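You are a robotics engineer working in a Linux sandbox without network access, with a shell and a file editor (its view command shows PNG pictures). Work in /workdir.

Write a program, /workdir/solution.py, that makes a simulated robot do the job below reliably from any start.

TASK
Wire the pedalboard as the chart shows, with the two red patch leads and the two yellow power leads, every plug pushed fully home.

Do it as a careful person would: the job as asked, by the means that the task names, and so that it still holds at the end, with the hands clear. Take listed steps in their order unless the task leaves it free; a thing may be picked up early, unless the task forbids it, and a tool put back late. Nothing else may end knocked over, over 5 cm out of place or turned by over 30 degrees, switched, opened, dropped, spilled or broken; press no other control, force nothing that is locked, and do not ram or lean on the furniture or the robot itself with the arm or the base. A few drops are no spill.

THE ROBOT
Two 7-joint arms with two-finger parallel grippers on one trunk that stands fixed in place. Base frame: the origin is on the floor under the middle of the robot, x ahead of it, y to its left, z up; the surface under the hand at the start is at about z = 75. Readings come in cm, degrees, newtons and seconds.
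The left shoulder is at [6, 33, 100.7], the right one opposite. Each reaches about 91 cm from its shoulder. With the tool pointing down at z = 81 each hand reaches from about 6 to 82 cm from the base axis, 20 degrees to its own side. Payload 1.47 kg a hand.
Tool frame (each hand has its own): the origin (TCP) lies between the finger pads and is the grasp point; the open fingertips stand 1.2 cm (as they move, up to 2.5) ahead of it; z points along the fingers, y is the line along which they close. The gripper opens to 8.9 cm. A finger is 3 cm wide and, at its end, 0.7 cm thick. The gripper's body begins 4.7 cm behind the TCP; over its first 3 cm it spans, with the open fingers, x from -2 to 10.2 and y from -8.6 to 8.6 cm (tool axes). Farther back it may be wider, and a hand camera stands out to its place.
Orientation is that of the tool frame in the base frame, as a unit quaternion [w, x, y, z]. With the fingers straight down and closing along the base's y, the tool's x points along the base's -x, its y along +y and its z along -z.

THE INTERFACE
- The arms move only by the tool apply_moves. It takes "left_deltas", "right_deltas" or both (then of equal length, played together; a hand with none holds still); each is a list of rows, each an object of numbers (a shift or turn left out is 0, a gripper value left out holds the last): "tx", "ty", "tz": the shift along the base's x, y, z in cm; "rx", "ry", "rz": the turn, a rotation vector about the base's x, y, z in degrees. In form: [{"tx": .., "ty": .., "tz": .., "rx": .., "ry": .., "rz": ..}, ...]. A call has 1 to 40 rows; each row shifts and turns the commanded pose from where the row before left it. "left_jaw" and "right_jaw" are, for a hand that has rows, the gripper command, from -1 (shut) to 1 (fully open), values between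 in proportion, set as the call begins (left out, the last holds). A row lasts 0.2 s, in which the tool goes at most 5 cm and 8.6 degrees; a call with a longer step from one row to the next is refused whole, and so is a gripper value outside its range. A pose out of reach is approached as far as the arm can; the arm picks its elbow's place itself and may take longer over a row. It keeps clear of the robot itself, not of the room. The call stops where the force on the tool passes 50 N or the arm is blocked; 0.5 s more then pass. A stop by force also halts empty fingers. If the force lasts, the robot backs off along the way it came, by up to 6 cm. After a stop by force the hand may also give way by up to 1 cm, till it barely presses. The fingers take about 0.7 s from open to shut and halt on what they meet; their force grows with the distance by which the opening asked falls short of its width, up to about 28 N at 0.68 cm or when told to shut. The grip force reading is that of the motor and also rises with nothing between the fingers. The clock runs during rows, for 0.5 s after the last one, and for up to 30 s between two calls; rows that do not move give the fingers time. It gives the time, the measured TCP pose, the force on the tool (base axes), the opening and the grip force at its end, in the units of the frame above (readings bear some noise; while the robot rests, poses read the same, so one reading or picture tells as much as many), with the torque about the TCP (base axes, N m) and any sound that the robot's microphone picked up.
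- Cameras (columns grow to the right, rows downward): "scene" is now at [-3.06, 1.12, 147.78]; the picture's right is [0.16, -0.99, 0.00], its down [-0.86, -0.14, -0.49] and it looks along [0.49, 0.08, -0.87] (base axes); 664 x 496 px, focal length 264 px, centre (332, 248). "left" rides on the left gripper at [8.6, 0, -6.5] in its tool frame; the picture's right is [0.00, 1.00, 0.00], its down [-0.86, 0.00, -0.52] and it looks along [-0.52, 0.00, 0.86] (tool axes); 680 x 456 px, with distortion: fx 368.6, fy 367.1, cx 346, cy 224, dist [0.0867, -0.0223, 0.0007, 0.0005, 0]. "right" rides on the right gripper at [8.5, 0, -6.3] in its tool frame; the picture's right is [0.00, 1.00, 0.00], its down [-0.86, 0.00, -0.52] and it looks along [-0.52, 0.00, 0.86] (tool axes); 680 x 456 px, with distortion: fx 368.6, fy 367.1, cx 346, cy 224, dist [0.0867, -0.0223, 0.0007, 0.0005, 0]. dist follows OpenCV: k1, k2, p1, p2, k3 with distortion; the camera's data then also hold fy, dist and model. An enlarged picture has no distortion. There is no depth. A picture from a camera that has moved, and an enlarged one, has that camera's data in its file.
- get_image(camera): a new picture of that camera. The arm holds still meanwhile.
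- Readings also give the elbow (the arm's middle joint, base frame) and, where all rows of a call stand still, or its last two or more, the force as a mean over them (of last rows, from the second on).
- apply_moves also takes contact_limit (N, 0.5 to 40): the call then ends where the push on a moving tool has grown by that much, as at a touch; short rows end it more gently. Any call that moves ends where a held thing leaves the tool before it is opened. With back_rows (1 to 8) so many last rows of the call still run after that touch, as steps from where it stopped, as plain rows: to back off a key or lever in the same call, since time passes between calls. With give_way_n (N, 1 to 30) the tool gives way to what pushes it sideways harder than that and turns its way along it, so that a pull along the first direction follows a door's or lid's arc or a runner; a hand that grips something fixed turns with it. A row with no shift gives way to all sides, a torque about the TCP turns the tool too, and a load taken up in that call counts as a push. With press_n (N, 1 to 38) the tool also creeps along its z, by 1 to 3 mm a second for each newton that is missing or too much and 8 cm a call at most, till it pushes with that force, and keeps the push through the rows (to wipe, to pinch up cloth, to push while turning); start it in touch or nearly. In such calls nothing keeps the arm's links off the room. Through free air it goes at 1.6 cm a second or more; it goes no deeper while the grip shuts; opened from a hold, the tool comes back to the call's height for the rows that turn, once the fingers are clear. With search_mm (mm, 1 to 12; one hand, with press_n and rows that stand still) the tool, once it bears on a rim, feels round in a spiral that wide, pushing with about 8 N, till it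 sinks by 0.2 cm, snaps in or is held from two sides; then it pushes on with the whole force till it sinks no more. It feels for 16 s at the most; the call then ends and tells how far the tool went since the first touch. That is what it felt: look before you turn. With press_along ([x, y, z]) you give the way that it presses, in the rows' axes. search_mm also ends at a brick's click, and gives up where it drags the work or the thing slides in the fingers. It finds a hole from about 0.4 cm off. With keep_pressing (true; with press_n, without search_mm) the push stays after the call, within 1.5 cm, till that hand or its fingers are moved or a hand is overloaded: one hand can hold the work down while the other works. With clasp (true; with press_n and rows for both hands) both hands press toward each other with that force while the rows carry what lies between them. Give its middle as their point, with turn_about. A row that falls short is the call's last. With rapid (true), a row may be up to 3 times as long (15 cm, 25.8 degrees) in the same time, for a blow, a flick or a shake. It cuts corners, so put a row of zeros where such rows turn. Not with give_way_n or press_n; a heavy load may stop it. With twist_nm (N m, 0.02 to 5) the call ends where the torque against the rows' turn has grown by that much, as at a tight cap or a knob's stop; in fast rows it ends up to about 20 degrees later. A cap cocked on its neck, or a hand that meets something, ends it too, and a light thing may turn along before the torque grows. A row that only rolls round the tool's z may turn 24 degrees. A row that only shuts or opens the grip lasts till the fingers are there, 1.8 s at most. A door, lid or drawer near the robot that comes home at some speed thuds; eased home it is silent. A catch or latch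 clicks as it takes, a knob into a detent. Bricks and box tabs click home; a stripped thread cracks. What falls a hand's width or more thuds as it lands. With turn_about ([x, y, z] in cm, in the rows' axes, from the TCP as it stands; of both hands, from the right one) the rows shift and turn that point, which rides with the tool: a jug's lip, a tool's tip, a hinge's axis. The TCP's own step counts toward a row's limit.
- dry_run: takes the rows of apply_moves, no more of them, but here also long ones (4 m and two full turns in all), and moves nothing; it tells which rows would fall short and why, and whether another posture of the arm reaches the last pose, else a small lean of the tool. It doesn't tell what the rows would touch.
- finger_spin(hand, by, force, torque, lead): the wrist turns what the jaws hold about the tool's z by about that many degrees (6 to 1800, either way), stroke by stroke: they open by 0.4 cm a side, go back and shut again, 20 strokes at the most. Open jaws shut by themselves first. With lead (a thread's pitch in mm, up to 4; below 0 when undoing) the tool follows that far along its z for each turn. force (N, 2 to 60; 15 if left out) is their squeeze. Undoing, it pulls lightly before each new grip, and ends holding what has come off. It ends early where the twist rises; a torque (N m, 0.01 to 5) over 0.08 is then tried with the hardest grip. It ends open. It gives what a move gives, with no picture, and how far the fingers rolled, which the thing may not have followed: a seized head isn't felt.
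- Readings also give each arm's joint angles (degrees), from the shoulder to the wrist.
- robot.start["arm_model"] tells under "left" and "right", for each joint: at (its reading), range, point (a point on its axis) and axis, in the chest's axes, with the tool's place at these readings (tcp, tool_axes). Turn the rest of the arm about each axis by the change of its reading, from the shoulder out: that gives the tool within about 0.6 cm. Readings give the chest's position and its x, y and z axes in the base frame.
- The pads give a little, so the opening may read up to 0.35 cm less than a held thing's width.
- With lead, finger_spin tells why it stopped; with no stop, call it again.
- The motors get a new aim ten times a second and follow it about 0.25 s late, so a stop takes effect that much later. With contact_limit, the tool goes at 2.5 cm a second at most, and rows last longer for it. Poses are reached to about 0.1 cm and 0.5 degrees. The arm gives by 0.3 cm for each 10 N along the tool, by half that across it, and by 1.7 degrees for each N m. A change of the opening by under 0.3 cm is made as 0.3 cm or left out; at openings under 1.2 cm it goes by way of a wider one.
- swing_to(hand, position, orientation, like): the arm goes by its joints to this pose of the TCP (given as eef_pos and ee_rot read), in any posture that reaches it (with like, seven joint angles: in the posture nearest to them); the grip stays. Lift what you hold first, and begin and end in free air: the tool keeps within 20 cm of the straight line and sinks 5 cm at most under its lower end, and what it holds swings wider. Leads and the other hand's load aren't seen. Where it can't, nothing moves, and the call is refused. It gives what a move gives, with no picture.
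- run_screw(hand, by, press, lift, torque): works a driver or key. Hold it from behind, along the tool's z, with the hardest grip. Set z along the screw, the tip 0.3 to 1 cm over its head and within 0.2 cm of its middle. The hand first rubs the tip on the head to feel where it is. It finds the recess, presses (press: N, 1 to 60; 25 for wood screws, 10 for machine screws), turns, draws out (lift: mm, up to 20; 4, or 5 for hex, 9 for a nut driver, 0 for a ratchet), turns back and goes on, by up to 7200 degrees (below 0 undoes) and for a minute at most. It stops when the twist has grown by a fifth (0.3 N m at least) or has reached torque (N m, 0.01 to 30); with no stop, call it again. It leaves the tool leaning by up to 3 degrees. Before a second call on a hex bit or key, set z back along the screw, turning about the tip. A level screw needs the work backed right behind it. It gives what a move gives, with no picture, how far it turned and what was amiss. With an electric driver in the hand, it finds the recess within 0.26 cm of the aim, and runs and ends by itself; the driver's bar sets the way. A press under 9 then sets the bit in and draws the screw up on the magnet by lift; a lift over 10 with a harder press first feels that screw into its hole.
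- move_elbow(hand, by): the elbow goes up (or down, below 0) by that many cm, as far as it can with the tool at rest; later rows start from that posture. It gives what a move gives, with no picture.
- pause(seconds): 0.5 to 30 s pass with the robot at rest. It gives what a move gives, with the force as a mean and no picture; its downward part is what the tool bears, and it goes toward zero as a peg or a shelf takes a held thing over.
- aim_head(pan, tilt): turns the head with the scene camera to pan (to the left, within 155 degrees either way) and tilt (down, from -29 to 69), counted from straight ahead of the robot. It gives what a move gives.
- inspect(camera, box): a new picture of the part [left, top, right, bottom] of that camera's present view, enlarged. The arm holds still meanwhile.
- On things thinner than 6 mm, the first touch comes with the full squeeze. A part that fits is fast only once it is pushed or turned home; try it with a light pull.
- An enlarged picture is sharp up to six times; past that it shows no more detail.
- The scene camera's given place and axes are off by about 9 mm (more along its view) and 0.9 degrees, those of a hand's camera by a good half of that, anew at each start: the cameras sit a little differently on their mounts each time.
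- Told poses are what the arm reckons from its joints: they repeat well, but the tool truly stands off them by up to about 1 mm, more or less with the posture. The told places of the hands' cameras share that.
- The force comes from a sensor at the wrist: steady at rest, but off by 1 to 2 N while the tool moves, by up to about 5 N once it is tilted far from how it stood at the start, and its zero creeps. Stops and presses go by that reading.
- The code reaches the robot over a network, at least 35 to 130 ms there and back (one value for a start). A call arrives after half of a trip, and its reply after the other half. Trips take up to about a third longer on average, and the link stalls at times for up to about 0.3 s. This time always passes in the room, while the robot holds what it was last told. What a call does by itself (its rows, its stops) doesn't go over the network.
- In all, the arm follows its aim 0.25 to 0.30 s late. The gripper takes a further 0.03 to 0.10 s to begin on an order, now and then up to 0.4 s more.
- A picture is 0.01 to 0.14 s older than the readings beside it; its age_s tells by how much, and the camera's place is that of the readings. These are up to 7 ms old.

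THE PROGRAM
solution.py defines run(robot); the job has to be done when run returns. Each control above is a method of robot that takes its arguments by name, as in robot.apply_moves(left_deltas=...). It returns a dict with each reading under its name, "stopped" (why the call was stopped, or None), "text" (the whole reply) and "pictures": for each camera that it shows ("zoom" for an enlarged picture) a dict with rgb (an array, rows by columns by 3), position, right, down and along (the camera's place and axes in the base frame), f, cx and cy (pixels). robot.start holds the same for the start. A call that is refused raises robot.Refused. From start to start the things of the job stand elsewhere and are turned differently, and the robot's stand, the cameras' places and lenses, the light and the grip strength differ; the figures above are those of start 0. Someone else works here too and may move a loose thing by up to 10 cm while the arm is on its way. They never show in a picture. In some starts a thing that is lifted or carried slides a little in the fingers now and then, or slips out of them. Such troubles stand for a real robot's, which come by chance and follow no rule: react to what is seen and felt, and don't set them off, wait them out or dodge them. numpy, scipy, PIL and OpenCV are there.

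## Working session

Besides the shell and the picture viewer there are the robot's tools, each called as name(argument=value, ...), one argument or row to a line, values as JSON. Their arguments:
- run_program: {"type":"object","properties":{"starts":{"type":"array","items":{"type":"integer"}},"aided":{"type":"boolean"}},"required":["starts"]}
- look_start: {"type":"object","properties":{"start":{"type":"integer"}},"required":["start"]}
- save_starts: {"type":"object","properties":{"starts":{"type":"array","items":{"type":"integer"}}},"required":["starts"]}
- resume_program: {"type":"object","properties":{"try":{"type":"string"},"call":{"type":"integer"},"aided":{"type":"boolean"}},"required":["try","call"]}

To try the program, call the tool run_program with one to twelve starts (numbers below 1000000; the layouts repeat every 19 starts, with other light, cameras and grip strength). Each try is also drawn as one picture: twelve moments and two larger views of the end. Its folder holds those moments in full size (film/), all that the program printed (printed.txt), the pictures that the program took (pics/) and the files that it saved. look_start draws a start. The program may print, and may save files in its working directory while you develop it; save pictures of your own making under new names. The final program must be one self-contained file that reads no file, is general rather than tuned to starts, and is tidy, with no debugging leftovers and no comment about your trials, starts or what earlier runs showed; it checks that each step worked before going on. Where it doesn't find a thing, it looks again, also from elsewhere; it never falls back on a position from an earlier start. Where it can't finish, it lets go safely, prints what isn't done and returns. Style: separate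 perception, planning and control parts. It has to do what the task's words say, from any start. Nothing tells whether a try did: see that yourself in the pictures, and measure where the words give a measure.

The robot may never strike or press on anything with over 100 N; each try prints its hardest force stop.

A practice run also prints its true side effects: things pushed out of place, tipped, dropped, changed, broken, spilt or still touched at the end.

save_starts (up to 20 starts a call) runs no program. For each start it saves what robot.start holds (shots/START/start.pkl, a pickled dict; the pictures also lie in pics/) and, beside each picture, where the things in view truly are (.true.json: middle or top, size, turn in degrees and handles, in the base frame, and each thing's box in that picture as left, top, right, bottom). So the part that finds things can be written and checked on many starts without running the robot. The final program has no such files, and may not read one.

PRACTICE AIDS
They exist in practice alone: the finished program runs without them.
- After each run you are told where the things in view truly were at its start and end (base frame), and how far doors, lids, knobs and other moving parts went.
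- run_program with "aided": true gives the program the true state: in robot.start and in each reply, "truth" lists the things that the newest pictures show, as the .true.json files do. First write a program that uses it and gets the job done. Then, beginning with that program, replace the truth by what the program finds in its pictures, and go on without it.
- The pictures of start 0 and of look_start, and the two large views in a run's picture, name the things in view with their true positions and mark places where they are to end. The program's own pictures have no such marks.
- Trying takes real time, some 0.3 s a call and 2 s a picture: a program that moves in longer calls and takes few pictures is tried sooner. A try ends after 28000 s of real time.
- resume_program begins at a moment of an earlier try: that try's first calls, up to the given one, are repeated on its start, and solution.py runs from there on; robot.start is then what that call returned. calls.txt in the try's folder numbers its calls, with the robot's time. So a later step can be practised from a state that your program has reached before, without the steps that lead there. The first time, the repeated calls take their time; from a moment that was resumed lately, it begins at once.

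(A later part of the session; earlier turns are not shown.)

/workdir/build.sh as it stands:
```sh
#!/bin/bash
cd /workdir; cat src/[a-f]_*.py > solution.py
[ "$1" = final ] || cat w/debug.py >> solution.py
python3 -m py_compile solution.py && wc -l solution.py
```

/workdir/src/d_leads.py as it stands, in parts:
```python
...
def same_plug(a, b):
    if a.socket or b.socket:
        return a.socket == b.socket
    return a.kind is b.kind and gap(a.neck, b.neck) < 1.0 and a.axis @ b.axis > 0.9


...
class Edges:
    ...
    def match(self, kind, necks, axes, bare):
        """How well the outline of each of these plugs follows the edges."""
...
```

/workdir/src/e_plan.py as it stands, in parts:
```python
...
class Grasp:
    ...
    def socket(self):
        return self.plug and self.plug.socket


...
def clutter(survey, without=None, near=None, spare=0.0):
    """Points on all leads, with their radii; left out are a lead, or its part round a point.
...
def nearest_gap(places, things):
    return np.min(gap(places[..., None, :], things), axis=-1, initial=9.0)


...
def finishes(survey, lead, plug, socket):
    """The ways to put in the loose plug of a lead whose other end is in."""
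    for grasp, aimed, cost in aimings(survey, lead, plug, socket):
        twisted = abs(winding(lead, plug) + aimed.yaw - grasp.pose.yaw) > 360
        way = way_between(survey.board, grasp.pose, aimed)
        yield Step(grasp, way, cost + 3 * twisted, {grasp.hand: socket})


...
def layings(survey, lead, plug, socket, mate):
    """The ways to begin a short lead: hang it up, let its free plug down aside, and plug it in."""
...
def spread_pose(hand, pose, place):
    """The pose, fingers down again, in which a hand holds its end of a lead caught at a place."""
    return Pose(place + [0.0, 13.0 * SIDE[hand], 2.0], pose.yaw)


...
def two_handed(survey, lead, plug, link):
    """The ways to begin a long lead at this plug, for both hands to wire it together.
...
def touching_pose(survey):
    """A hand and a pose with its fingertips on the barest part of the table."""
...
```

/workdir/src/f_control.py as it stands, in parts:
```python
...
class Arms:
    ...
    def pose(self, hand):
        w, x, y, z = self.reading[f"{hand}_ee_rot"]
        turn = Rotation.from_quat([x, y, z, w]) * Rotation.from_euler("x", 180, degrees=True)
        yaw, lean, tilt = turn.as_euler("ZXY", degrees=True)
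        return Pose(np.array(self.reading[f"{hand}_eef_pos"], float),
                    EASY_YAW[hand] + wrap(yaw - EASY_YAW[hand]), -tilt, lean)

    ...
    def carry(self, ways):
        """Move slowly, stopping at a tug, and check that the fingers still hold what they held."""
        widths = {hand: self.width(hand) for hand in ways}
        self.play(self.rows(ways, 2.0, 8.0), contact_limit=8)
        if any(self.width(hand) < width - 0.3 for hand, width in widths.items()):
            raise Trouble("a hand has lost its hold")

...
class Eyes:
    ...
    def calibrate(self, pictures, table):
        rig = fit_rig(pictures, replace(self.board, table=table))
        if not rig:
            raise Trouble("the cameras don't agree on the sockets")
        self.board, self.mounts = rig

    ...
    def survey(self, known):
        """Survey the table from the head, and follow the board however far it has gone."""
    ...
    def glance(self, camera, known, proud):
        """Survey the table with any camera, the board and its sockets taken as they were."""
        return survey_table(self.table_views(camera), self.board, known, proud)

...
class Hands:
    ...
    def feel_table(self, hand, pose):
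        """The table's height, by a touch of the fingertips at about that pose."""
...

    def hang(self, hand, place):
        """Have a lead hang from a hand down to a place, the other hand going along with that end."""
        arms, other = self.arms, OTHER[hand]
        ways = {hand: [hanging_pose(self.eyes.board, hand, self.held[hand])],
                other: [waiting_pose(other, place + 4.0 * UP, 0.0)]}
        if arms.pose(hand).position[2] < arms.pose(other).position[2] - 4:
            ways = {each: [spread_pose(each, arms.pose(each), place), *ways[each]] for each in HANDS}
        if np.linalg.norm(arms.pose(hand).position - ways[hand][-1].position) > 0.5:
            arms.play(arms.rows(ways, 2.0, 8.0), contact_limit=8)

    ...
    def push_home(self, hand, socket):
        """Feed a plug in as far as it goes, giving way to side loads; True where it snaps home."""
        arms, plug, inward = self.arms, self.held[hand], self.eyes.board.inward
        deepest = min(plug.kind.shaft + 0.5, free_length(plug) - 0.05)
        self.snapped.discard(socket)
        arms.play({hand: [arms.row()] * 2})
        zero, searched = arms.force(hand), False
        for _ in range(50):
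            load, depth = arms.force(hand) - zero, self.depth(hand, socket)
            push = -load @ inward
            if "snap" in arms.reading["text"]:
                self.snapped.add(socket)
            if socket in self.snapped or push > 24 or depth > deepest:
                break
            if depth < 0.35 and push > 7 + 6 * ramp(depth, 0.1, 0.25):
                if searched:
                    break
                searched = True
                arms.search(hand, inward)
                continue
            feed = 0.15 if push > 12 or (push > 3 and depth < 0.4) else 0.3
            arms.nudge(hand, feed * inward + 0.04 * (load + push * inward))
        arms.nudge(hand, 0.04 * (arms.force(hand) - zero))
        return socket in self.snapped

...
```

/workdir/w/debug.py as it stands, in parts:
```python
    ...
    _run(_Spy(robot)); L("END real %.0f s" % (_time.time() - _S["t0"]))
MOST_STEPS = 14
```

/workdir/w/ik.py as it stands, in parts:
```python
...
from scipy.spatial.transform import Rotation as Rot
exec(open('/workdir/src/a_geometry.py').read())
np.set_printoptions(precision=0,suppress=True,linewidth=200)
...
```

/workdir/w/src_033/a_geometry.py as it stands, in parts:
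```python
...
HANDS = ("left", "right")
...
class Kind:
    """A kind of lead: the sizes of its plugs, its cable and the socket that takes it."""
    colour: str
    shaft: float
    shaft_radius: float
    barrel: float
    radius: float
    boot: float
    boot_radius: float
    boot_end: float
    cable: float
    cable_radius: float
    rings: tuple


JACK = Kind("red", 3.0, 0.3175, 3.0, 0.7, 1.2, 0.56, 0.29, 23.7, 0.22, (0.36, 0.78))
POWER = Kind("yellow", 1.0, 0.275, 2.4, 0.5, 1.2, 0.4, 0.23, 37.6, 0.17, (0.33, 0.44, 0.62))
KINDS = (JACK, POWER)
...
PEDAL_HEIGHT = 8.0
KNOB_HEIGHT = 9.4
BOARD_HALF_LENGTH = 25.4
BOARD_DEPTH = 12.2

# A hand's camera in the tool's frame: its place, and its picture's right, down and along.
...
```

```bash
cd /workdir && python3 - <<'E'
import glob,re,collections,numpy as np
P=collections.defaultdict(list)
for f in sorted(glob.glob('runs/0[23][0-9]_*/log.txt')):
    for l in open(f):
        m=re.match(r'  push (\w+ \w+) (True|False) (True|False) n (\d+) peak ([\d.]+)',l)
        if m:
            k='P' if ('DC' in m[1] or 'supply' in m[1]) else 'J'
            P[k,m[3]].append((float(m[5]),f[5:17],m[1]))
for k,v in P.items():
    a=np.array([x[0] for x in v]); print(k,len(a),np.percentile(a,[0,10,50,90,97,100]).round(1), sorted(v)[-6:])
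E
sed -n 1,330p src/e_plan.py
```

```text
('J', 'True') 342 [ 8.8 14.4 16.4 18.3 19.4 21.3] [(20.2, '035_start247', 'delay IN'), (20.7, '039_start233', 'chorus IN'), (20.8, '039_start233', 'chorus OUT'), (21.0, '038_start230', 'chorus OUT'), (21.3, '030_start28/', 'chorus OUT'), (21.3, '032_start233', 'chorus IN')]
('P', 'True') 370 [ 6.4  9.  10.3 12.  12.4 18. ] [(12.6, '039_start233', 'chorus DC'), (12.7, '028_start210', 'supply 12V'), (12.9, '022_start164', 'supply 12V'), (13.2, '033_start265', 'supply 12V'), (13.5, '035_start249', 'supply 12V'), (18.0, '032_start230', 'supply 9V')]
('J', 'False') 7 [ 1.8  8.3 17.1 21.2 22.9 23.6] [(12.6, '020_start124', 'fuzz OUT'), (16.0, '024_start162', 'fuzz OUT'), (17.1, '020_start124', 'chorus OUT'), (18.4, '027_start202', 'delay IN'), (19.6, '022_start164', 'delay IN'), (23.6, '023_start164', 'delay IN')]
('P', 'False') 29 [ 0.1  0.3 11.7 19.3 23.3 23.8] [(15.8, '038_start230', 'delay DC'), (18.2, '038_start192', 'supply 9V'), (18.7, '038_start249', 'supply 12V'), (21.6, '038_start154', 'delay DC'), (23.2, '022_start156', 'delay DC'), (23.8, '039_start230', 'delay DC')]
# ======================================================================================
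# Planning: which plug next, with which hand, and by which way
#
# The cables are springy and the plugs roll. A short red lead is wired one end after the other.
# A long yellow one would whip about, so it is hung up and then held by both its plugs.
# ======================================================================================

SHOULDERS = {hand: np.array([6.0, 33.0 * SIDE[hand], 100.7]) for hand in HANDS}
EASY_YAW = {hand: -40.0 * SIDE[hand] for hand in HANDS}      # the middle of a wrist's range
PARKED = {hand: Pose(np.array([30.0, 48.0 * SIDE[hand], 108.0]), -70.0 * SIDE[hand])
          for hand in HANDS}
PARKED_JOINTS = [15.0, -47.0, -29.0, 130.0, -21.0, 92.0, -77.0]      # with the elbow drawn back
HOVER_HEIGHT = 13.5       # of the TCP: the fingertips pass over the knobs
CARRY_HEIGHT = 18.0       # of the TCP: a held lead's cable passes over the others
LOW_TIPS = 0.1            # height of the fingertips in a grasp on the table
HIGH_TIPS = 0.45          # the same where they have to shut above a cable
FIRM_OVERLAP = 0.2        # by which they have to reach past a plug's axis to hold it well
STAND_OFF = 1.5           # between a plug's tip and its socket before it goes in
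HANG = np.array([0.0, 7.0, 36.0])      # from the far plug of a hanging lead to the left hand

# Points on the hand, with the fingers nearly shut: toward the camera, across, above the tips.
HAND_POINTS = np.array(
    [(x, side * y, h)
     for h, depth, y in ((0, 1.5, 2.1), (3, 1.6, 3.3), (5, 2.0, 4.3), (7.2, 2.0, 4.7))
     for x in (-depth, 0, depth) for side in (-1, -0.5, 0, 0.5, 1)]
    + [(x, y, 7.4) for x in (4, 6, 8, 10.3) for y in (-2.6, 0, 2.6)])


@dataclass
class Grasp:
    """A hand's pose on a lead's plug or, without one, on its cable; and the fingers' opening.

    A grasp is `backward` where the plug's tip points away from the hand's camera. The fingers
    come down `ahead` of the pose, toward the plug's tip, and slide back to it.
    """
    lead: Lead
    plug: Plug
    hand: str
    pose: Pose
    opening: float
    backward: bool
    cost: float
    ahead: float = 0.0

    @property
    def socket(self):
        return self.plug and self.plug.socket


@dataclass
class Step:
    """Take hold of a lead, carry it along `way`, and put each hand's plug into its socket.

    Without sockets the way ends on the table; without a way the plug is only pushed on in its
    socket. `spot` is where the way is to leave the lead's other plug.
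    """
    grasp: Grasp
    way: list
    cost: float
    sockets: dict = None
    spot: np.ndarray = None


# ---- poses ----

def hover_pose(board, pose, height=HOVER_HEIGHT):
    return pose.at_height(board.table + height)


def grasp_pose(point, yaw, tips):
    """The pose with the fingers round a point and their tips at the level `tips`."""
    return Pose(np.r_[point[:2], tips + FINGER_REACH], yaw)


def grip_point(plug):
    return plug.at(plug.kind.barrel - GRIP_SETBACK)


def plug_in_hand(plug, pose):
    """A plug in the frame of the tool that has shut on it, centred between the pads."""
    neck, axis = (plug.neck - pose.position) @ pose.axes, plug.axis @ pose.axes
    return Plug(plug.kind, neck * [1, 0, 1], unit(axis * [1, 0, 1]))


def free_length(held):
    """How far the tip of a held plug stands out past the fingers."""
    corners = [(FINGER_HALF_WIDTH * np.sign(held.axis[0]), 0, z) for z in (1.0, FINGER_REACH)]
    return ((held.tip - corners) @ held.axis).min()


def aimed_pose(board, hand, held, socket, distance=STAND_OFF):
    """The tool pose that points a held plug straight at a socket, its tip that far from it.

    At a far socket the hand leans toward its shoulder, which only rolls the plug. It tilts over
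    the board no further than keeps it off the knobs.
    """
    facing, hole = np.sign(held.axis[0]), board.socket(socket)
    yaw = EASY_YAW[hand] + wrap(board.yaw + 90 * (1 - facing) - EASY_YAW[hand])
    lean = -25.0 * facing * SIDE[hand] * ramp(gap(hole, SHOULDERS[hand]), 65, 75)
    pose = Pose(np.zeros(3), yaw, facing * max(np.degrees(np.arcsin(held.axis[2])), -12.0), lean)
    return pose.shifted(hole - distance * board.inward - pose.place(held).tip)


def viewing_pose(target, yaw, tilt, distance):
    """The tool pose from which the hand's camera looks at a point from that distance."""
    axes = Pose(target, yaw, tilt).axes
    return Pose(target - axes @ (distance * CAMERA_AXES[2] + CAMERA), yaw, tilt)


def watching_pose(board, hand, socket):
    """The pose from which a hand sees a socket and the plug before it from the side."""
    side = SIDE[hand]
    pose = Pose(board.at(18.0, SOCKETS[socket][0] + 28.5 * side, SOCKET_HEIGHT + 19.0),
                board.yaw + 90 * side, -20.0)
    return pose.shifted(-pose.axes @ CAMERA)


def calibration_pose(board, hand, number):
    """One of six poses from which a hand's camera sees the sockets from different sides."""
    along, turn, tilt, distance = ((0, 0, -25, 30), (0, 0, -22, 19), (3, 45, -15, 20),
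                                   (3, -15, -15, 20), (-5, 0, -2, 24), (0, 25, -30, 24))[number]
    side = SIDE[hand]
    middle = np.clip(10 * side - board.y / 2, -16, 16)
    return viewing_pose(board.at(0, middle + along * side, SOCKET_HEIGHT),
                        board.yaw + (turn - 180) * side, tilt, distance)


def overview_pose(board, hand):
    """The pose from which a hand's camera sees the table before the board."""
    return viewing_pose(board.at(5.0, 11.0 * SIDE[hand]), board.yaw - 180 * SIDE[hand], 0.0, 48.0)


def way_between(board, start, goal):
    """Back from the board, up, across and down again."""
    back = start.shifted(-board.inward * max(0.0, 5.5 - board.local(start.position)[0]))
    return [back] + [hover_pose(board, pose, CARRY_HEIGHT) for pose in (back, goal)] + [goal]


# ---- what an arm can reach, and where the fingers have room ----

def reach_strain(hand, places):
    """How hard places are to reach with the fingers down: 0 at ease, 1 at about the limit."""
    distance = gap(places, SHOULDERS[hand])
    furthest = np.interp(places[..., 2], (85, 105, 120), (71, 64, 52))
    return np.maximum(np.maximum((distance - furthest + 14) / 14, (32 - distance) / 10), 0)


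def reach_cost(hand, places):
    effort = reach_strain(hand, places)
    return 3 * effort ** 2 + 25 * ramp(effort, 0.8, 1.1)


def strain(hand, pose):
    """How awkward a pose is for an arm and its wrist, on the same scale."""
    below_wrist = pose.position - 25.0 * pose.axes[:, 2] * [1, 1, 0]
    return max(reach_strain(hand, below_wrist), (abs(pose.yaw - EASY_YAW[hand]) - 110) / 55)


def wrist_poses(point, yaw, tips):
    """The hands and poses in reach that lay the fingers along a line, also the other way round."""
    for hand, halves in itertools.product(HANDS, range(-2, 3)):
        pose = grasp_pose(point, wrap(yaw) + 180.0 * halves, tips)
        if strain(hand, pose) < 1.2:
            yield hand, pose, halves % 2 == 1


def board_clearance(survey, pose):
    """Least distance between a hand that stands on the table and the board with its plugs."""
    points = (pose.position - UP * FINGER_REACH + HAND_POINTS[:, :1] * heading(pose.yaw)
              + HAND_POINTS[:, 1:2] * heading(pose.yaw + 90) + HAND_POINTS[:, 2:] * UP)
    u, v, h = survey.board.local(points).T
    least = np.maximum(u - 0.3, abs(v) - BOARD_HALF_LENGTH).min()
    for name in survey.proud:
        place, kind = SOCKETS[name]
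        outside = [u - kind.barrel - kind.boot, abs(v - place) - kind.radius,
                   h - SOCKET_HEIGHT - kind.radius]
        least = min(least, np.max(outside, axis=0).min())
    return least


def lead_chain(lead):
    """Points along a whole lead, from tip to tip, with their radii."""
    kind = lead.kind
    along = np.arange(-kind.boot, kind.barrel + kind.shaft, 0.4)
    radii = np.where((along < 0) | (along > kind.barrel), kind.shaft_radius, kind.radius)
    ends = [np.c_[plug.at(along), radii] for plug in lead.plugs]
    cable = np.c_[lead.cable, np.full(len(lead.cable), kind.cable_radius)]
    return np.concatenate([end[::-1] for end in ends[:1]] + [cable] + ends[1:])


def clutter(survey, without=None, near=None, spare=0.0):
    """Points on all leads, with their radii; left out are a lead, or its part round a point.

    The height of a cable in the air isn't seen, so it counts twice along the line of sight.
    """
    parts, table = [np.zeros((0, 4))], survey.board.table
    for lead in survey.leads:
        chain = lead_chain(lead)
        if lead is without:
            if near is None:
                continue
            run = np.r_[0, np.cumsum(gap(chain[1:], chain[:-1]))]
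            nearest = np.linalg.norm(chain[:, :3] - near, axis=1).argmin()
            chain = chain[abs(run - run[nearest]) > spare]
        aloft = chain[(chain[:, 2] > table + 0.4) & (chain[:, 3] < 0.25)]
        higher = np.minimum(aloft[:, 2:3] + 3, table + SOCKET_HEIGHT)
        parts += [chain, np.c_[survey.view.onto(aloft[:, :3], higher), aloft[:, 3]]]
    return np.concatenate(parts)


def loose_plugs(survey, without):
    """The middles of the plugs that lie on the table, but for those of one lead."""
    return np.reshape([grip_point(plug) for lead in survey.leads if lead is not without
                       for plug in lead.plugs if not plug.socket], (-1, 3))


def nearest_gap(places, things):
    return np.min(gap(places[..., None, :], things), axis=-1, initial=9.0)


def finger_room(things, point, yaw, opening, tips):
    """Least distance between things and the patch that the fingers come down on and sweep."""
    things = things[things[:, 2] + things[:, 3] > tips]
    offsets = things[:, :3] - point
    along = abs(offsets @ heading(yaw)) - FINGER_HALF_WIDTH
    across = abs(offsets @ heading(yaw + 90)) - opening / 2 - FINGER_THICKNESS
    outside = np.hypot(np.maximum(along, 0), np.maximum(across, 0))
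    return np.min(outside + np.minimum(np.maximum(along, across), 0) - things[:, 3], initial=5.0)


def ground_cost(survey, things, places):
    """What it costs to have a plug lie at each of these places: 0 in the clear."""
    u, v, _ = np.moveaxis(survey.board.local(places), -1, 0)
    room = nearest_gap(places, things)
    return (12 * ramp(room, 3.6, 1.6) + 3 * ramp(room, 8.0, 3.0) + ramp(u, 13, 9)
            + 12 * ramp(u, 8, 4) + 12 * ramp(abs(v), 22, 30)
            + 8 * ramp(survey.table.inland(places), 6.0, 2.0))


def open_ground(survey, things):
    """Places before the board, and the cost of having a plug at each."""
    places = survey.board.at(*(grid.ravel() for grid in np.mgrid[10:25.0, -26:26.0]))
    return places, ground_cost(survey, things, places)


# ---- grasps ----

def standing_grasps(survey, lead, plug, point, yaw, tips, opening, ahead, cost):
    """The grasps with the fingers at a place on the table that keep the hand off the board."""
    grasps = []
    for hand, pose, backward in wrist_poses(point, yaw, survey.board.table + tips):
        margin = min(board_clearance(survey, pose.shifted(by * heading(yaw))) for by in {0, ahead})
        if margin > 0.4:
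            extra = 2 * ramp(margin, 1.5, 0.4) + 3 * strain(hand, pose) ** 2
            grasps.append(Grasp(lead, plug, hand, pose, opening, backward, cost + extra, ahead))
    return grasps


def plug_grasps(survey, lead, plug):
    """The ways to take a plug by its barrel, on the table or in its socket.

    In a tight place a finger comes down close beside it, and may roll a neighbour aside a little;
    or it comes down further on, and wedges a cable aside as it slides back.
    """
    kind, point, yaw = plug.kind, grip_point(plug), yaw_of(plug.axis)
    things = clutter(survey, lead, point, kind.shaft + GRIP_SETBACK + 0.5)
    things, fits = things[gap(things, point) < 9], []
    if plug.socket:
        tips, opening = SOCKET_HEIGHT - kind.radius - 0.2, 2 * kind.radius + 1.0
        room = finger_room(things, point, yaw, opening, survey.board.table + tips)
        return [Grasp(lead, plug, hand, pose, opening, backward,
                      6 * ramp(room, 0.3, -0.5) + 3 * strain(hand, pose) ** 2)
                for hand, pose, backward in wrist_poses(point, yaw, survey.board.table + tips)]
    landings = [(LOW_TIPS, 0.0), (min(HIGH_TIPS, kind.radius - 0.11), 0.0)]
    bulky = things[(things[:, 3] > 0.25) | (things[:, 2] > survey.board.table + 0.4)]
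    if finger_room(bulky, point, yaw, 2 * kind.radius + 2.0, survey.board.table) > 0:
        landings += [(LOW_TIPS, ahead) for ahead in (2.0, 4.0, 6.0)]
    for (tips, ahead), left, right in itertools.product(landings, *[(0.7, 0.4, 0.15)] * 2):
        middle = point + (left - right) / 2 * heading(yaw + 90)
        opening = 2 * kind.radius + left + right
        room = finger_room(things, middle + ahead * plug.axis, yaw, opening,
                           survey.board.table + tips)
        cost = (2 * ramp(room, 1.0, 0.2) + 6 * ramp(room, 0.2, -0.2) + 2 * (tips > LOW_TIPS)
                + (1.5 + ahead / 2) * sum(ramp(np.array([left, right]), 0.7, 0.15) ** 2)
                + 2 * (ahead > 0) + 0.2 * ahead)
        if room > -0.2:
            weak = tips > kind.radius - FIRM_OVERLAP
            fits.append((cost + 12 * weak, (middle, yaw, tips, opening, ahead, cost)))
    return fits and standing_grasps(survey, lead, plug, *min(fits, key=lambda fit: fit[0])[1])


def firm(grasp):
    """Whether the fingertips reach far enough down a plug's sides to carry it high."""
    return grasp.pose.position[2] - FINGER_REACH < grasp.plug.neck[2] - FIRM_OVERLAP


def free_plugs(survey, lead):
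    return [plug for plug in lead.plugs if any(map(firm, plug_grasps(survey, lead, plug)))]


def pinches(survey, lead, index):
    """The ways to pinch a lead's cable at one of its points, which is enough to drag it."""
    point, yaw = lead.cable[index], yaw_of(lead.cable[index + 2] - lead.cable[index - 2])
    room = finger_room(clutter(survey, lead, point, 4.0), point, yaw, 1.4, survey.board.table)
    if room < 0 or survey.table.inland(point) < 1.5:
        return []
    return standing_grasps(survey, lead, None, point, yaw, 0.0, 1.4, 0.0, 3 + 4 * ramp(room, 1, 0))


def start_pose(board, grasp):
    """Where a hand's way begins: on the table, or before the socket that it has drawn from."""
    way_out = bool(grasp.socket) * (STAND_OFF + grasp.lead.kind.shaft)
    return grasp.pose.shifted(-way_out * board.inward)


# ---- steps that wire a lead ----

def winding(lead, plug):
    """How far a lead turns in all, from its other end to this plug's tip (left is positive)."""
    path = np.r_[lead.cable_from(plug)[::-1], [plug.tip]]
    return wrap(np.diff(yaw_of(np.diff(path, axis=0)))).sum()


def aimings(survey, lead, plug, socket):
    """The grasps that can bring a plug before a socket, each with the pose there and a cost."""
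    for grasp in plug_grasps(survey, lead, plug):
        aimed = aimed_pose(survey.board, grasp.hand, plug_in_hand(plug, grasp.pose), socket)
        effort = strain(grasp.hand, aimed.shifted(survey.board.inward * (STAND_OFF + 2)))
        if effort < 1.3:
            yield grasp, aimed, (grasp.cost + 3 * grasp.backward + 3 * effort ** 2
```

```bash
cd /workdir && sed -n 330,670p src/e_plan.py; cat src/c_chart.py
```

```text
            yield grasp, aimed, (grasp.cost + 3 * grasp.backward + 3 * effort ** 2
                                 + 0.1 * abs(aimed.lean) + gap(plug.neck, aimed.position) / 15)


def finishes(survey, lead, plug, socket):
    """The ways to put in the loose plug of a lead whose other end is in."""
    for grasp, aimed, cost in aimings(survey, lead, plug, socket):
        twisted = abs(winding(lead, plug) + aimed.yaw - grasp.pose.yaw) > 360
        way = way_between(survey.board, grasp.pose, aimed)
        yield Step(grasp, way, cost + 3 * twisted, {grasp.hand: socket})


def landing_cost(survey, lead, socket, curl):
    """How bad the place is that a short lead's free plug swings to when the other one goes in.

    `curl` is the side to which the cable then bends away from the socket.
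    """
    board, things, place = survey.board, clutter(survey, lead), SOCKETS[socket][0]
    rests = [board.at(12.4 + u, place + 13.6 * curl + v) for u in (-1, 0, 1) for v in (-1, 0, 1)]
    room = np.array([[finger_room(things, rest, board.yaw + 72 * curl, 2.4, board.table + tips)
                      for tips in (LOW_TIPS, HIGH_TIPS)] for rest in rests])
    cable = board.at(np.linspace(17, 13, 4), place + np.linspace(2, 11, 4) * curl)
    return (ramp(room, 0.4, -0.6).mean(0) @ (6, 12)
            + 7 * ramp(nearest_gap(cable, loose_plugs(survey, lead)).min(), 3.2, 1.8))


def layings(survey, lead, plug, socket, mate):
    """The ways to begin a short lead: hang it up, let its free plug down aside, and plug it in."""
    board, turning, costs = survey.board, winding(lead, plug), {}
    for curl in (1, -1):
        crossed = curl * (SOCKETS[mate][0] - SOCKETS[socket][0]) < 0
        costs[curl] = (landing_cost(survey, lead, socket, curl) + 2.5 * crossed
                       + 12 * ramp(curl * turning, 0, -120))
    for (grasp, aimed, cost), curl in itertools.product(aimings(survey, lead, plug, socket), costs):
        spot = board.at(12.0, SOCKETS[socket][0] + 19 * curl)
        top = replace(aimed, position=spot + 9.0 * board.inward + 32.5 * UP)
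        way = [hover_pose(board, start_pose(board, grasp), 24.0), top, top.shifted(-4 * UP),
               aimed.shifted(3 * UP), aimed]
        yield Step(grasp, way, cost + costs[curl] + 3 * strain(grasp.hand, top) ** 2,
                   {grasp.hand: socket}, spot)


def lifted_pose(board, pose):
    return replace(hover_pose(board, pose, CARRY_HEIGHT), tilt=0.0, lean=0.0)


def way_out(survey, grasp):
    """How a hand first gets its lead out from under wired ones, low over the table; and a cost."""
    board, start, chain = survey.board, start_pose(survey.board, grasp), lead_chain(grasp.lead)
    loops = [other.cable for other in survey.leads if other.sockets and other is not grasp.lead]
    above = [loop for loop in loops if nearest_gap(chain, loop).min() < 0.6]
    if grasp.socket or not above:
        return [start], 0.0
    length = 7.0 + np.max((start.position - np.concatenate(above)) @ board.inward, initial=-7.0)
    way = [start.shifted(2.5 * UP - out * board.inward) for out in (0, length)]
    if nearest_gap(np.linspace(way[0].position, way[1].position), np.concatenate(loops)).min() < 1.2:
        return [start], 14.0
    return way, 2.0


def hanging_place(board, hand):
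    """Where a long lead's far plug is to hang from a hand: ahead of the robot, over the table."""
    x, _, z = board.at(19.0, 0.0, 18.6)
    return np.array([x, 4.0 * SIDE[hand], z])


def hanging_pose(board, hand, held):
    """The pose in which a hand holds a long lead clear of the table, its plug pointing outward."""
    side, facing = SIDE[hand], np.sign(held.axis[0])
    return Pose(hanging_place(board, hand) + HANG * [1, side, 1],
                90.0 * side * facing, -35.0 * facing)


def hanging_way(board, grasp, start):
    top = hanging_pose(board, grasp.hand, plug_in_hand(grasp.plug, grasp.pose))
    lifted = lifted_pose(board, start)
    return [lifted, lifted.shifted((top.position - lifted.position) * [0.3, 0.3, 0.65]), top]


def catching_pose(hand, plug, short=0.0):
    """The pose with the fingers round a hanging plug from the side, or that much short of it.

    They follow the plug's slant as far as the wrist stays well above the table.
    """
    yaw = 75.0 * SIDE[hand]
    slant = np.degrees(np.arctan2(plug.axis @ heading(yaw), -plug.axis[2]))
    pose = Pose(plug.at(0.3), yaw, -90.0 + np.clip(slant, -10.0, 35.0))
    return pose.shifted(short * heading(yaw) - (FINGER_REACH - 1.1) * pose.axes[:, 2])


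def waiting_pose(hand, place, short):
    """The same for a plug that would hang straight down from a place."""
    return catching_pose(hand, Plug(POWER, place, -UP), short)


def spread_pose(hand, pose, place):
    """The pose, fingers down again, in which a hand holds its end of a lead caught at a place."""
    return Pose(place + [0.0, 13.0 * SIDE[hand], 2.0], pose.yaw)


def tangle(survey, lead):
    """How many loose leads lie on or under this one."""
    return sum(nearest_gap(lead_chain(lead), lead_chain(other)).min() < 0.8
               for other in survey.leads if other is not lead and not other.sockets)


def two_handed(survey, lead, plug, link):
    """The ways to begin a long lead at this plug, for both hands to wire it together.

    It ends up as a plain loop where the hand takes the end that curls toward its own side.
    """
    sockets = dict(zip(HANDS, sorted(link, key=lambda name: -SOCKETS[name][0])))
    for grasp in plug_grasps(survey, lead, plug):
        way, cost = way_out(survey, grasp)
        way += hanging_way(survey.board, grasp, way[-1])
        cost += (grasp.cost + 4 * grasp.backward + 8 * tangle(survey, lead)
                 + 3 * ramp(SIDE[grasp.hand] * winding(lead, plug), 0, 120)
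                 + 30 * (not firm(grasp)) + 3 * ramp(survey.table.inland(plug.neck), 8, 2)
                 + reach_cost(grasp.hand, way[-2].position))
        yield Step(grasp, way, cost, sockets, hanging_place(survey.board, grasp.hand))


def span(link):
    return abs(SOCKETS[link[0]][0] - SOCKETS[link[1]][0])


def loop_ground(board, link):
    """Points of the table that a link's lead will hang over."""
    (left, kind), (right, _) = SOCKETS[link[0]], SOCKETS[link[1]]
    reach = 4 + np.sqrt(kind.cable ** 2 - span(link) ** 2) / 2
    across = np.linspace(left, right, int(span(link)))
    return board.at(*np.meshgrid(np.arange(4, reach), across)).reshape(-1, 3)


def open_links(survey, links):
    """The links that no lead makes yet."""
    return [link for link in links
            if not any(set(lead.sockets) == set(link) for lead in survey.leads)]


def wait_cost(link, todo):
    """Short links come first, so that the long leads come to lie on top; above all the red."""
    low, high = sorted(SOCKETS[name][0] for name in link)
    return sum(16.0 if SOCKETS[other[0]][1] is JACK and low < SOCKETS[other[0]][0] < high else 3.0
               for other in todo if span(other) < span(link) - 1)


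def haul_cost(survey, lead, link, todo):
    """What it costs in carrying to give that link to this lead rather than to the other one."""
    def haul(lead, link):
        return gap(lead.cable.mean(0), sum(map(survey.board.socket, link)) / 2) ** 2 / 100

    costs = [haul(lead, link) + haul(other, second) - haul(lead, second) - haul(other, link)
             for other in survey.leads if other is not lead and other.kind is lead.kind
             for second in todo if second != link and SOCKETS[second[0]][1] is lead.kind]
    return np.clip(max(costs, default=0.0), 0, 8)


def burial_cost(survey, lead, link):
    """What it costs that this link's lead will hang over others that have yet to be taken.

    A red loop stays in the air, so it does no harm to a yellow lead that keeps a plug free.
    """
    ground, cost = loop_ground(survey.board, link), 0.0
    for other in survey.leads:
        if other is lead or other.sockets:
            continue
        if lead.kind is POWER:
            cost += 24 * ramp(nearest_gap(lead_chain(other), ground), 1.5, 0.5).mean() ** 0.5
        if other.kind is POWER:
            plugs = free_plugs(survey, other) or other.plugs
            cost += 18 * ramp(max(nearest_gap(grip_point(plug), ground) for plug in plugs), 3, 2)
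    return cost


def wiring_steps(survey, links):
    """Steps that finish a lead, begin one, or begin a begun one anew, each with an extra cost."""
    todo, begun = open_links(survey, links), any(len(lead.sockets) == 1 for lead in survey.leads)
    for lead, link in itertools.product(survey.leads, todo):
        if (SOCKETS[link[0]][1] is not lead.kind or len(lead.sockets) == 2
                or any(name in survey.proud and name not in lead.sockets for name in link)):
            continue
        choice = (wait_cost(link, todo) + haul_cost(survey, lead, link, todo)
                  + burial_cost(survey, lead, link))
        for plug in lead.plugs:
            extra = choice + (9 if plug.socket else 25 * begun)
            if lead.sockets and not plug.socket:
                extra, steps = 0, [step for socket, mate in (link, link[::-1]) if mate in lead.sockets
                                   for step in finishes(survey, lead, plug, socket)]
            elif lead.kind is POWER:
                steps = two_handed(survey, lead, plug, link)
            else:
                steps = [*layings(survey, lead, plug, *link), *layings(survey, lead, plug, *link[::-1])]
            yield from ((step, extra) for step in steps)


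# ---- steps that clear the way ----

def outline(lead):
    """Five places along a lead: its plugs, and its cable at each quarter between them."""
    places = lead.cable[np.linspace(0, len(lead.cable) - 1, 5).astype(int)]
    places[[0, -1][:len(lead.plugs)]] = [grip_point(plug) for plug in lead.plugs]
    return places


def dragged(lead, point, moves):
    """A lead's outline after each of these straight moves of a hand that holds it at a point.

    What lies near the hand goes with it, and the rest trails as a chain of rods does.
    """
    before, held = outline(lead), 4 * gap(lead.cable, point).argmin() / (len(lead.cable) - 1)
    after = np.tile(before, (len(moves), 1, 1))
    for share, k in itertools.product(np.linspace(0, 1, 9), np.argsort(abs(np.arange(5) - held))):
        if abs(k - held) < 0.8:
            after[:, k] = before[k] + share * moves
        else:
            leader = k + int(np.sign(held - k))
            rod = gap(before[k], before[leader]) * unit(after[:, k] - after[:, leader])
            after[:, k] = after[:, leader] + rod
    return after


def lying_cost(survey, lead, things, outlines):
    """What it costs to have a lead dragged into each of these outlines: 0 in the clear.

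    One plug has to be fit to take; neither may stray over the table's edge or onto other leads.
    """
    plugs, travel = outlines[:, [0, -1]], gap(outlines, outline(lead))
    other_legs = np.linspace(outlines[:, [-1, 0]], outlines[:, [-2, 1]], 6)
    crowding = 12 * ramp(gap(plugs, other_legs).min(0), 3.6, 1.6)
    stray = 0.2 * travel + 3 * ramp(travel, 0.3, 2.0)
    falling = ramp(survey.table.inland(outlines) - stray, 2.0, -1.0) * ramp(travel, 0.3, 2.0)
    shoving = ramp(nearest_gap(outlines, clutter(survey, lead)[::2]), 2.5, 1.0)
    return ((ground_cost(survey, things, plugs) + crowding)[:, :len(lead.plugs)].min(1)
            + falling @ (25, 5, 5, 5, 25) + 3 * (shoving * ramp(travel, 1, 4)).sum(1)
            + 3 * tangle(survey, lead) * np.minimum(travel.mean(1), 6)
            + 12 * ramp(survey.board.local(outlines)[..., 0].min(1), 3.5, 1.0))


def drags(survey, lead, reserved):
    """The ways to drag a loose lead low over the table, clear of all else and of `reserved`.

    A lead that is held by its cable may spring open, so that is done well off the table's edge.
    Nor is one moved toward an edge that it lies near, as it may roll on by itself.
    """
    board, things = survey.board, clutter(survey, lead)[::2, :3]
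    bearings, lengths = np.meshgrid(np.arange(0.0, 360.0, 15.0), (2, 3, 4, 6, 8, 10, 12, 15))
    moves = (heading(bearings) * lengths[..., None]).reshape(-1, 3)
    inland = survey.table.inland(outline(lead) + np.r_[[np.zeros(3)], moves][:, None]).min(1)
    brink = 25 * ramp(inland[1:], 4.0, 2.0) * ramp(inland[0] - inland[1:], 0.0, 1.0)
    holds = ([plug_grasps(survey, lead, plug) for plug in lead.plugs]
             + [pinches(survey, lead, index) for index in range(6, len(lead.cable) - 6, 4)])
    for grasps in filter(None, holds):
        grasp = min(grasps, key=lambda each: each.cost)
        start = grasp.pose.shifted(0.3 * UP)
        ends = start.position + moves
        track = np.linspace(start.position, ends, 7)[2:]
        costs = (lying_cost(survey, lead, np.r_[things, reserved],
                            dragged(lead, start.position, moves))
                 + 0.3 * lengths.ravel() + 6 * ramp(nearest_gap(track, things), 3.0, 1.0).max(0)
                 + 20 * ramp(survey.table.inland(ends), 4 if grasp.plug else 11, 2)
                 + brink + reach_cost(grasp.hand, ends))
        end = start.shifted(moves[costs.argmin()])
        if board_clearance(survey, end) > 0.4:
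            yield Step(grasp, [start, end], costs.min() + grasp.cost)


def lies_well(survey, lead, reserved):
    """Whether a loose lead has a plug that can be taken, also once `reserved` is taken up."""
    return any(nearest_gap(grip_point(plug), reserved) > 3.0 for plug in free_plugs(survey, lead))


def blocked_plugs(survey, lead):
    """The red plugs on the table that can't be taken only because this lead lies in the way."""
    without = replace(survey, leads=[other for other in survey.leads if other is not lead])
    return [plug for other in without.leads if other.kind is JACK for plug in other.plugs
            if not any(plug_grasps(survey, other, end) for end in other.plugs if not end.socket)
            and not plug.socket and plug_grasps(without, other, plug)]


def clearing_steps(survey, links):
    """Steps that drag a loose lead which lies badly or is in the way, each with an extra cost."""
    todo, begun = open_links(survey, links), any(len(lead.sockets) == 1 for lead in survey.leads)
    for lead in survey.leads:
        if lead.sockets or not any(SOCKETS[link[0]][1] is lead.kind for link in todo):
            continue
        blocked = [grip_point(plug) for plug in blocked_plugs(survey, lead)]
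        loops = [point for link in todo if SOCKETS[link[0]][1] is JACK and lead.kind is POWER
                 for point in loop_ground(survey.board, link)]
        reserved = np.reshape(blocked + loops, (-1, 3))
        extra = 3 if blocked else (3 + 14 * begun + 4 * tangle(survey, lead)
                                   + 25 * lies_well(survey, lead, reserved))
        yield from ((step, extra) for step in drags(survey, lead, reserved))


def touching_pose(survey):
    """A hand and a pose with its fingertips on the barest part of the table."""
    places, _ = open_ground(survey, clutter(survey))
    room = np.minimum(nearest_gap(places, clutter(survey)), survey.table.inland(places))
    place = places[room.argmax()]
    hand = min(HANDS, key=lambda hand: reach_strain(hand, place))
    return hand, grasp_pose(place, PARKED[hand].yaw, survey.board.table)


def resting_way(survey, lead, pose, anchors):
    """The way on which a hand lays its plug on clear table, with slack to the lead's held ends."""
    places, costs = open_ground(survey, clutter(survey, lead))
    for anchor in anchors:
        costs += 3 * np.maximum(gap(places, anchor) - 0.75 * lead.kind.cable, 0)
    place = places[(costs + 0.4 * gap(places, pose.position)).argmin()]
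    return way_between(survey.board, pose, grasp_pose(place, pose.yaw, survey.board.table + 0.4))


# ---- the choice ----

def repeat_cost(step, old):
    """What a step costs on top for being like one that has been taken and has led back here."""
    new_pose, old_pose = step.grasp.pose, old.grasp.pose
    same_place = gap(new_pose.position, old_pose.position) < 1.5
    same_hold = step.grasp.hand == old.grasp.hand and abs(new_pose.yaw - old_pose.yaw) < 30
    if step.way and step.grasp.socket:
        return 3 * (old.spot is not None and gap(step.spot, old.spot) < 5) + same_place * same_hold
    return 3 * same_place * (1 + same_hold) + 2 * (not step.sockets and not old.sockets)


def next_steps(survey, links, unseated, taken):
    """All steps that may help now, best first; `unseated` are sockets whose plugs aren't home."""
    options = [(Step(grasp, [], grasp.cost, {grasp.hand: plug.socket}), -20)
               for lead in survey.leads for plug in lead.plugs if plug.socket in unseated
               for grasp in plug_grasps(survey, lead, plug)]
    options += [*wiring_steps(survey, links), *clearing_steps(survey, links)]
    steps = [replace(step, cost=step.cost + extra + sum(repeat_cost(step, old) for old in taken))
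             for step, extra in options]
    return sorted(steps, key=lambda step: step.cost)


# ======================================================================================
# Perception: the chart
# ======================================================================================

def box_corners(mask, along):
    """Top left, top right, bottom right and bottom left corner of a box in a picture."""
    pixels = np.argwhere(mask)[:, ::-1].astype(float)
    right, down = pixels @ along, pixels @ np.array([-along[1], along[0]])
    return [pixels[np.argsort(a * right + b * down)[-4:]].mean(0)
            for a, b in ((-1, -1), (1, -1), (1, 1), (-1, 1))]


def flatten_chart(rgb):
    """The chart seen square on, 100 pixels from box to box, for each row of boxes in view."""
    flat_corners = np.array([(100 * k + x, y) for k in range(3)
                             for x, y in ((6, 10), (94, 10), (94, 90), (6, 90))], float)
    blobs = [[(np.argwhere(blob).mean(0)[::-1], blob) for blob in group]
             for group in colour_blobs(rgb, 600)]
    for row in itertools.product(*blobs):
        orange, blue, green = (middle for middle, _ in row)
        if gap(orange + green, 2 * blue) < 0.15 * gap(orange, green):
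            corners = np.concatenate([box_corners(blob, unit(green - orange)) for _, blob in row])
            to_flat, _ = cv2.findHomography(corners, flat_corners)
            if to_flat is not None:
                yield cv2.warpPerspective(white_balanced(rgb), to_flat, (420, 200))


def drawn_links(flat):
    """The pairs of sockets that a wire of their kind's colour joins: down, across and up."""
    hue, saturation, value = cv2.split(cv2.cvtColor(flat, cv2.COLOR_RGB2HSV))
    inked = (saturation > 0.45) & (value > 60)
    wires = {JACK: inked & ((hue < 12) | (hue > 340)), POWER: inked & (hue > 38) & (hue < 68)}
    columns = {name: round(200 - place * 100 / PEDAL_PITCH) for name, (place, _) in SOCKETS.items()}
    top = 98

    def unbroken(run):
        return ndimage.maximum_filter1d(run, 11).all() and run.mean() > 0.75

    links = []
    for a, b in itertools.combinations(SOCKETS, 2):
        kind = SOCKETS[a][1]
        if kind is SOCKETS[b][1]:
            wire = ndimage.maximum_filter(wires[kind], 3)
            drops = [wire[:, columns[name] - 6:columns[name] + 7].any(1) for name in (a, b)]
            if any(unbroken(wire[row, columns[a]:columns[b]])
                   and all(unbroken(drop[top:row]) for drop in drops) for row in range(108, 168)):
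                links.append((a, b))
    return links


def read_chart(rgb):
    """The four pairs of sockets that the chart joins, or None where it can't be read."""
    for flat in flatten_chart(rgb):
        links = drawn_links(flat)
        ends = {name for link in links for name in link}
        if len(links) == 4 and all(sum(SOCKETS[n][1] is kind for n in ends) == 4 for kind in KINDS):
            return links
    return None
```

```bash
cd /workdir && cp -r src w/src_039 && awk 'length>100 {print FILENAME":"FNR": "$0}' src/*.py; python3 -m pyflakes --version 2>/dev/null; ./build.sh final; python3 - <<'E'
import ast,re,collections
src=open('/workdir/solution.py').read(); t=ast.parse(src)
names=collections.Counter(re.findall(r'\w+',src))
for n in ast.walk(t):
    if isinstance(n,(ast.FunctionDef,ast.ClassDef)) and names[n.name]<2: print('unused def',n.name)
    if isinstance(n,ast.FunctionDef):
        used={x.id for x in ast.walk(n) if isinstance(x,ast.Name) and isinstance(x.ctx,ast.Load)}
        for a in n.args.args:
            if a.arg not in used and a.arg!='self': print('unused arg',n.name,a.arg)
        for x in ast.walk(n):
            if isinstance(x,ast.Name) and isinstance(x.ctx,ast.Store) and x.id not in used and x.id!='_': print('unused local',n.name,x.id)
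for n in t.body:
    if isinstance(n,ast.Assign):
        for x in n.targets:
            if isinstance(x,ast.Name) and names[x.id]<2: print('unused const',x.id)
    if isinstance(n,(ast.Import,ast.ImportFrom)):
        for a in n.names:
            if names[a.name.split('.')[-1]]<2: print('unused import',a.name)
E
```

```text
src/d_leads.py:187:     owners = [next((lead for lead in known if any(same_plug(plug, old) for old in lead.plugs)), None)
src/e_plan.py:385:     if nearest_gap(np.linspace(way[0].position, way[1].position), np.concatenate(loops)).min() < 1.2:
src/e_plan.py:517:                 extra, steps = 0, [step for socket, mate in (link, link[::-1]) if mate in lead.sockets
src/e_plan.py:522:                 steps = [*layings(survey, lead, plug, *link), *layings(survey, lead, plug, *link[::-1])]
src/f_control.py:43:             stops = [np.linspace(a, b, n, endpoint=False) for a, b, n in zip(path, path[1:], counts)]
src/f_control.py:319:         """Have a lead hang from a hand down to a place, the other hand going along with that end."""
src/f_control.py:324:             ways = {each: [spread_pose(each, arms.pose(each), place), *ways[each]] for each in HANDS}
src/f_control.py:345:                     arms.carry({each: [spread_pose(each, arms.pose(each), place)] for each in HANDS})
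src/f_control.py:464:         eyes.calibrate(pictures, self.hands.feel_table(*touching_pose(eyes.glance("scene", [], {}))))
2152 solution.py
unused local drags board
unused import numpy
unused const KNOB_HEIGHT
unused const BOARD_DEPTH
```

```bash
cd /workdir && python3 - <<'E'
import re
def sub(f,a,b):
    s=open(f).read(); assert s.count(a)==1,(f,a,s.count(a)); open(f,'w').write(s.replace(a,b))
A,D,P,C='src/a_geometry.py','src/d_leads.py','src/e_plan.py','src/f_control.py'
sub(A,'KNOB_HEIGHT = 9.4\n','')
sub(A,'BOARD_DEPTH = 12.2\n','')
sub(A,'''    """A kind of lead: the sizes of its plugs, its cable and the socket that takes it."""''',
'''    """A kind of lead: the sizes of its plugs, its cable and the rings of its socket.

    `push` is more than a plug needs to go home, and as much as the hand may bring to bear.
    """''')
sub(A,'    rings: tuple\n','    rings: tuple\n    push: float\n')
sub(A,'(0.36, 0.78))','(0.36, 0.78), 24.0)')
sub(A,'(0.33, 0.44, 0.62))','(0.33, 0.44, 0.62), 17.0)')
sub(D,'''    owners = [next((lead for lead in known if any(same_plug(plug, old) for old in lead.plugs)), None)
              for plug in plugs]''','''    owners = [next((lead for lead in known for old in lead.plugs if same_plug(plug, old)), None)
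              for plug in plugs]''')
sub(P,'''    if nearest_gap(np.linspace(way[0].position, way[1].position), np.concatenate(loops)).min() < 1.2:
        return [start], 14.0
    return way, 2.0''','''    track = np.linspace(way[0].position, way[1].position)
    return ([start], 14.0) if nearest_gap(track, np.concatenate(loops)).min() < 1.2 else (way, 2.0)''')
sub(P,'''        for plug in lead.plugs:
            extra = choice + (9 if plug.socket else 25 * begun)
            if lead.sockets and not plug.socket:
                extra, steps = 0, [step for socket, mate in (link, link[::-1]) if mate in lead.sockets
                                   for step in finishes(survey, lead, plug, socket)]
            elif lead.kind is POWER:
                steps = two_handed(survey, lead, plug, link)
            else:
                steps = [*layings(survey, lead, plug, *link), *layings(survey, lead, plug, *link[::-1])]
''','''        orders = (link, link[::-1])
        for plug in lead.plugs:
            extra = choice + (9 if plug.socket else 25 * begun)
            if lead.sockets and not plug.socket:
                extra, steps = 0, [step for socket, mate in orders if mate in lead.sockets
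                                   for step in finishes(survey, lead, plug, socket)]
            elif lead.kind is POWER:
                steps = two_handed(survey, lead, plug, link)
            else:
                steps = [step for order in orders for step in layings(survey, lead, plug, *order)]
''')
sub(P,'''    board, things = survey.board, clutter(survey, lead)[::2, :3]
    bearings''','''    things = clutter(survey, lead)[::2, :3]
    bearings''')
sub(C,'''            stops = [np.linspace(a, b, n, endpoint=False) for a, b, n in zip(path, path[1:], counts)]
''','''            stops = [np.linspace(*leg, endpoint=False) for leg in zip(path, path[1:], counts)]
''')
sub(C,'''"""Have a lead hang from a hand down to a place, the other hand going along with that end."""''',
      '''"""Have a lead hang from a hand down to a place; the other hand goes along with that end."""''')
sub(C,'''            ways = {each: [spread_pose(each, arms.pose(each), place), *ways[each]] for each in HANDS}
''','''            ways = {each: first + ways[each] for each, first in self.spread_ways(place).items()}
''')
sub(C,'''                    arms.carry({each: [spread_pose(each, arms.pose(each), place)] for each in HANDS})
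''','''                    arms.carry(self.spread_ways(place))
''')
sub(C,'''    def hang(self, hand, place):''','''    def spread_ways(self, place):
        return {hand: [spread_pose(hand, self.arms.pose(hand), place)] for hand in HANDS}

    def hang(self, hand, place):''')
sub(C,'''        eyes.calibrate(pictures, self.hands.feel_table(*touching_pose(eyes.glance("scene", [], {}))))
''','''        hand, pose = touching_pose(eyes.glance("scene", [], {}))
        eyes.calibrate(pictures, self.hands.feel_table(hand, pose))
''')
sub(C,'if socket in self.snapped or push > 24 or depth > deepest:','if socket in self.snapped or push > plug.kind.push or depth > deepest:')
E
sed -i 's/^MOST_STEPS = 14$//' w/debug.py; awk 'length>100 {print FILENAME":"FNR": "$0}' src/*.py; ./build.sh; grep -n "KNOB_HEIGHT\|BOARD_DEPTH" w/*.py | head
```

```text
2270 solution.py
```

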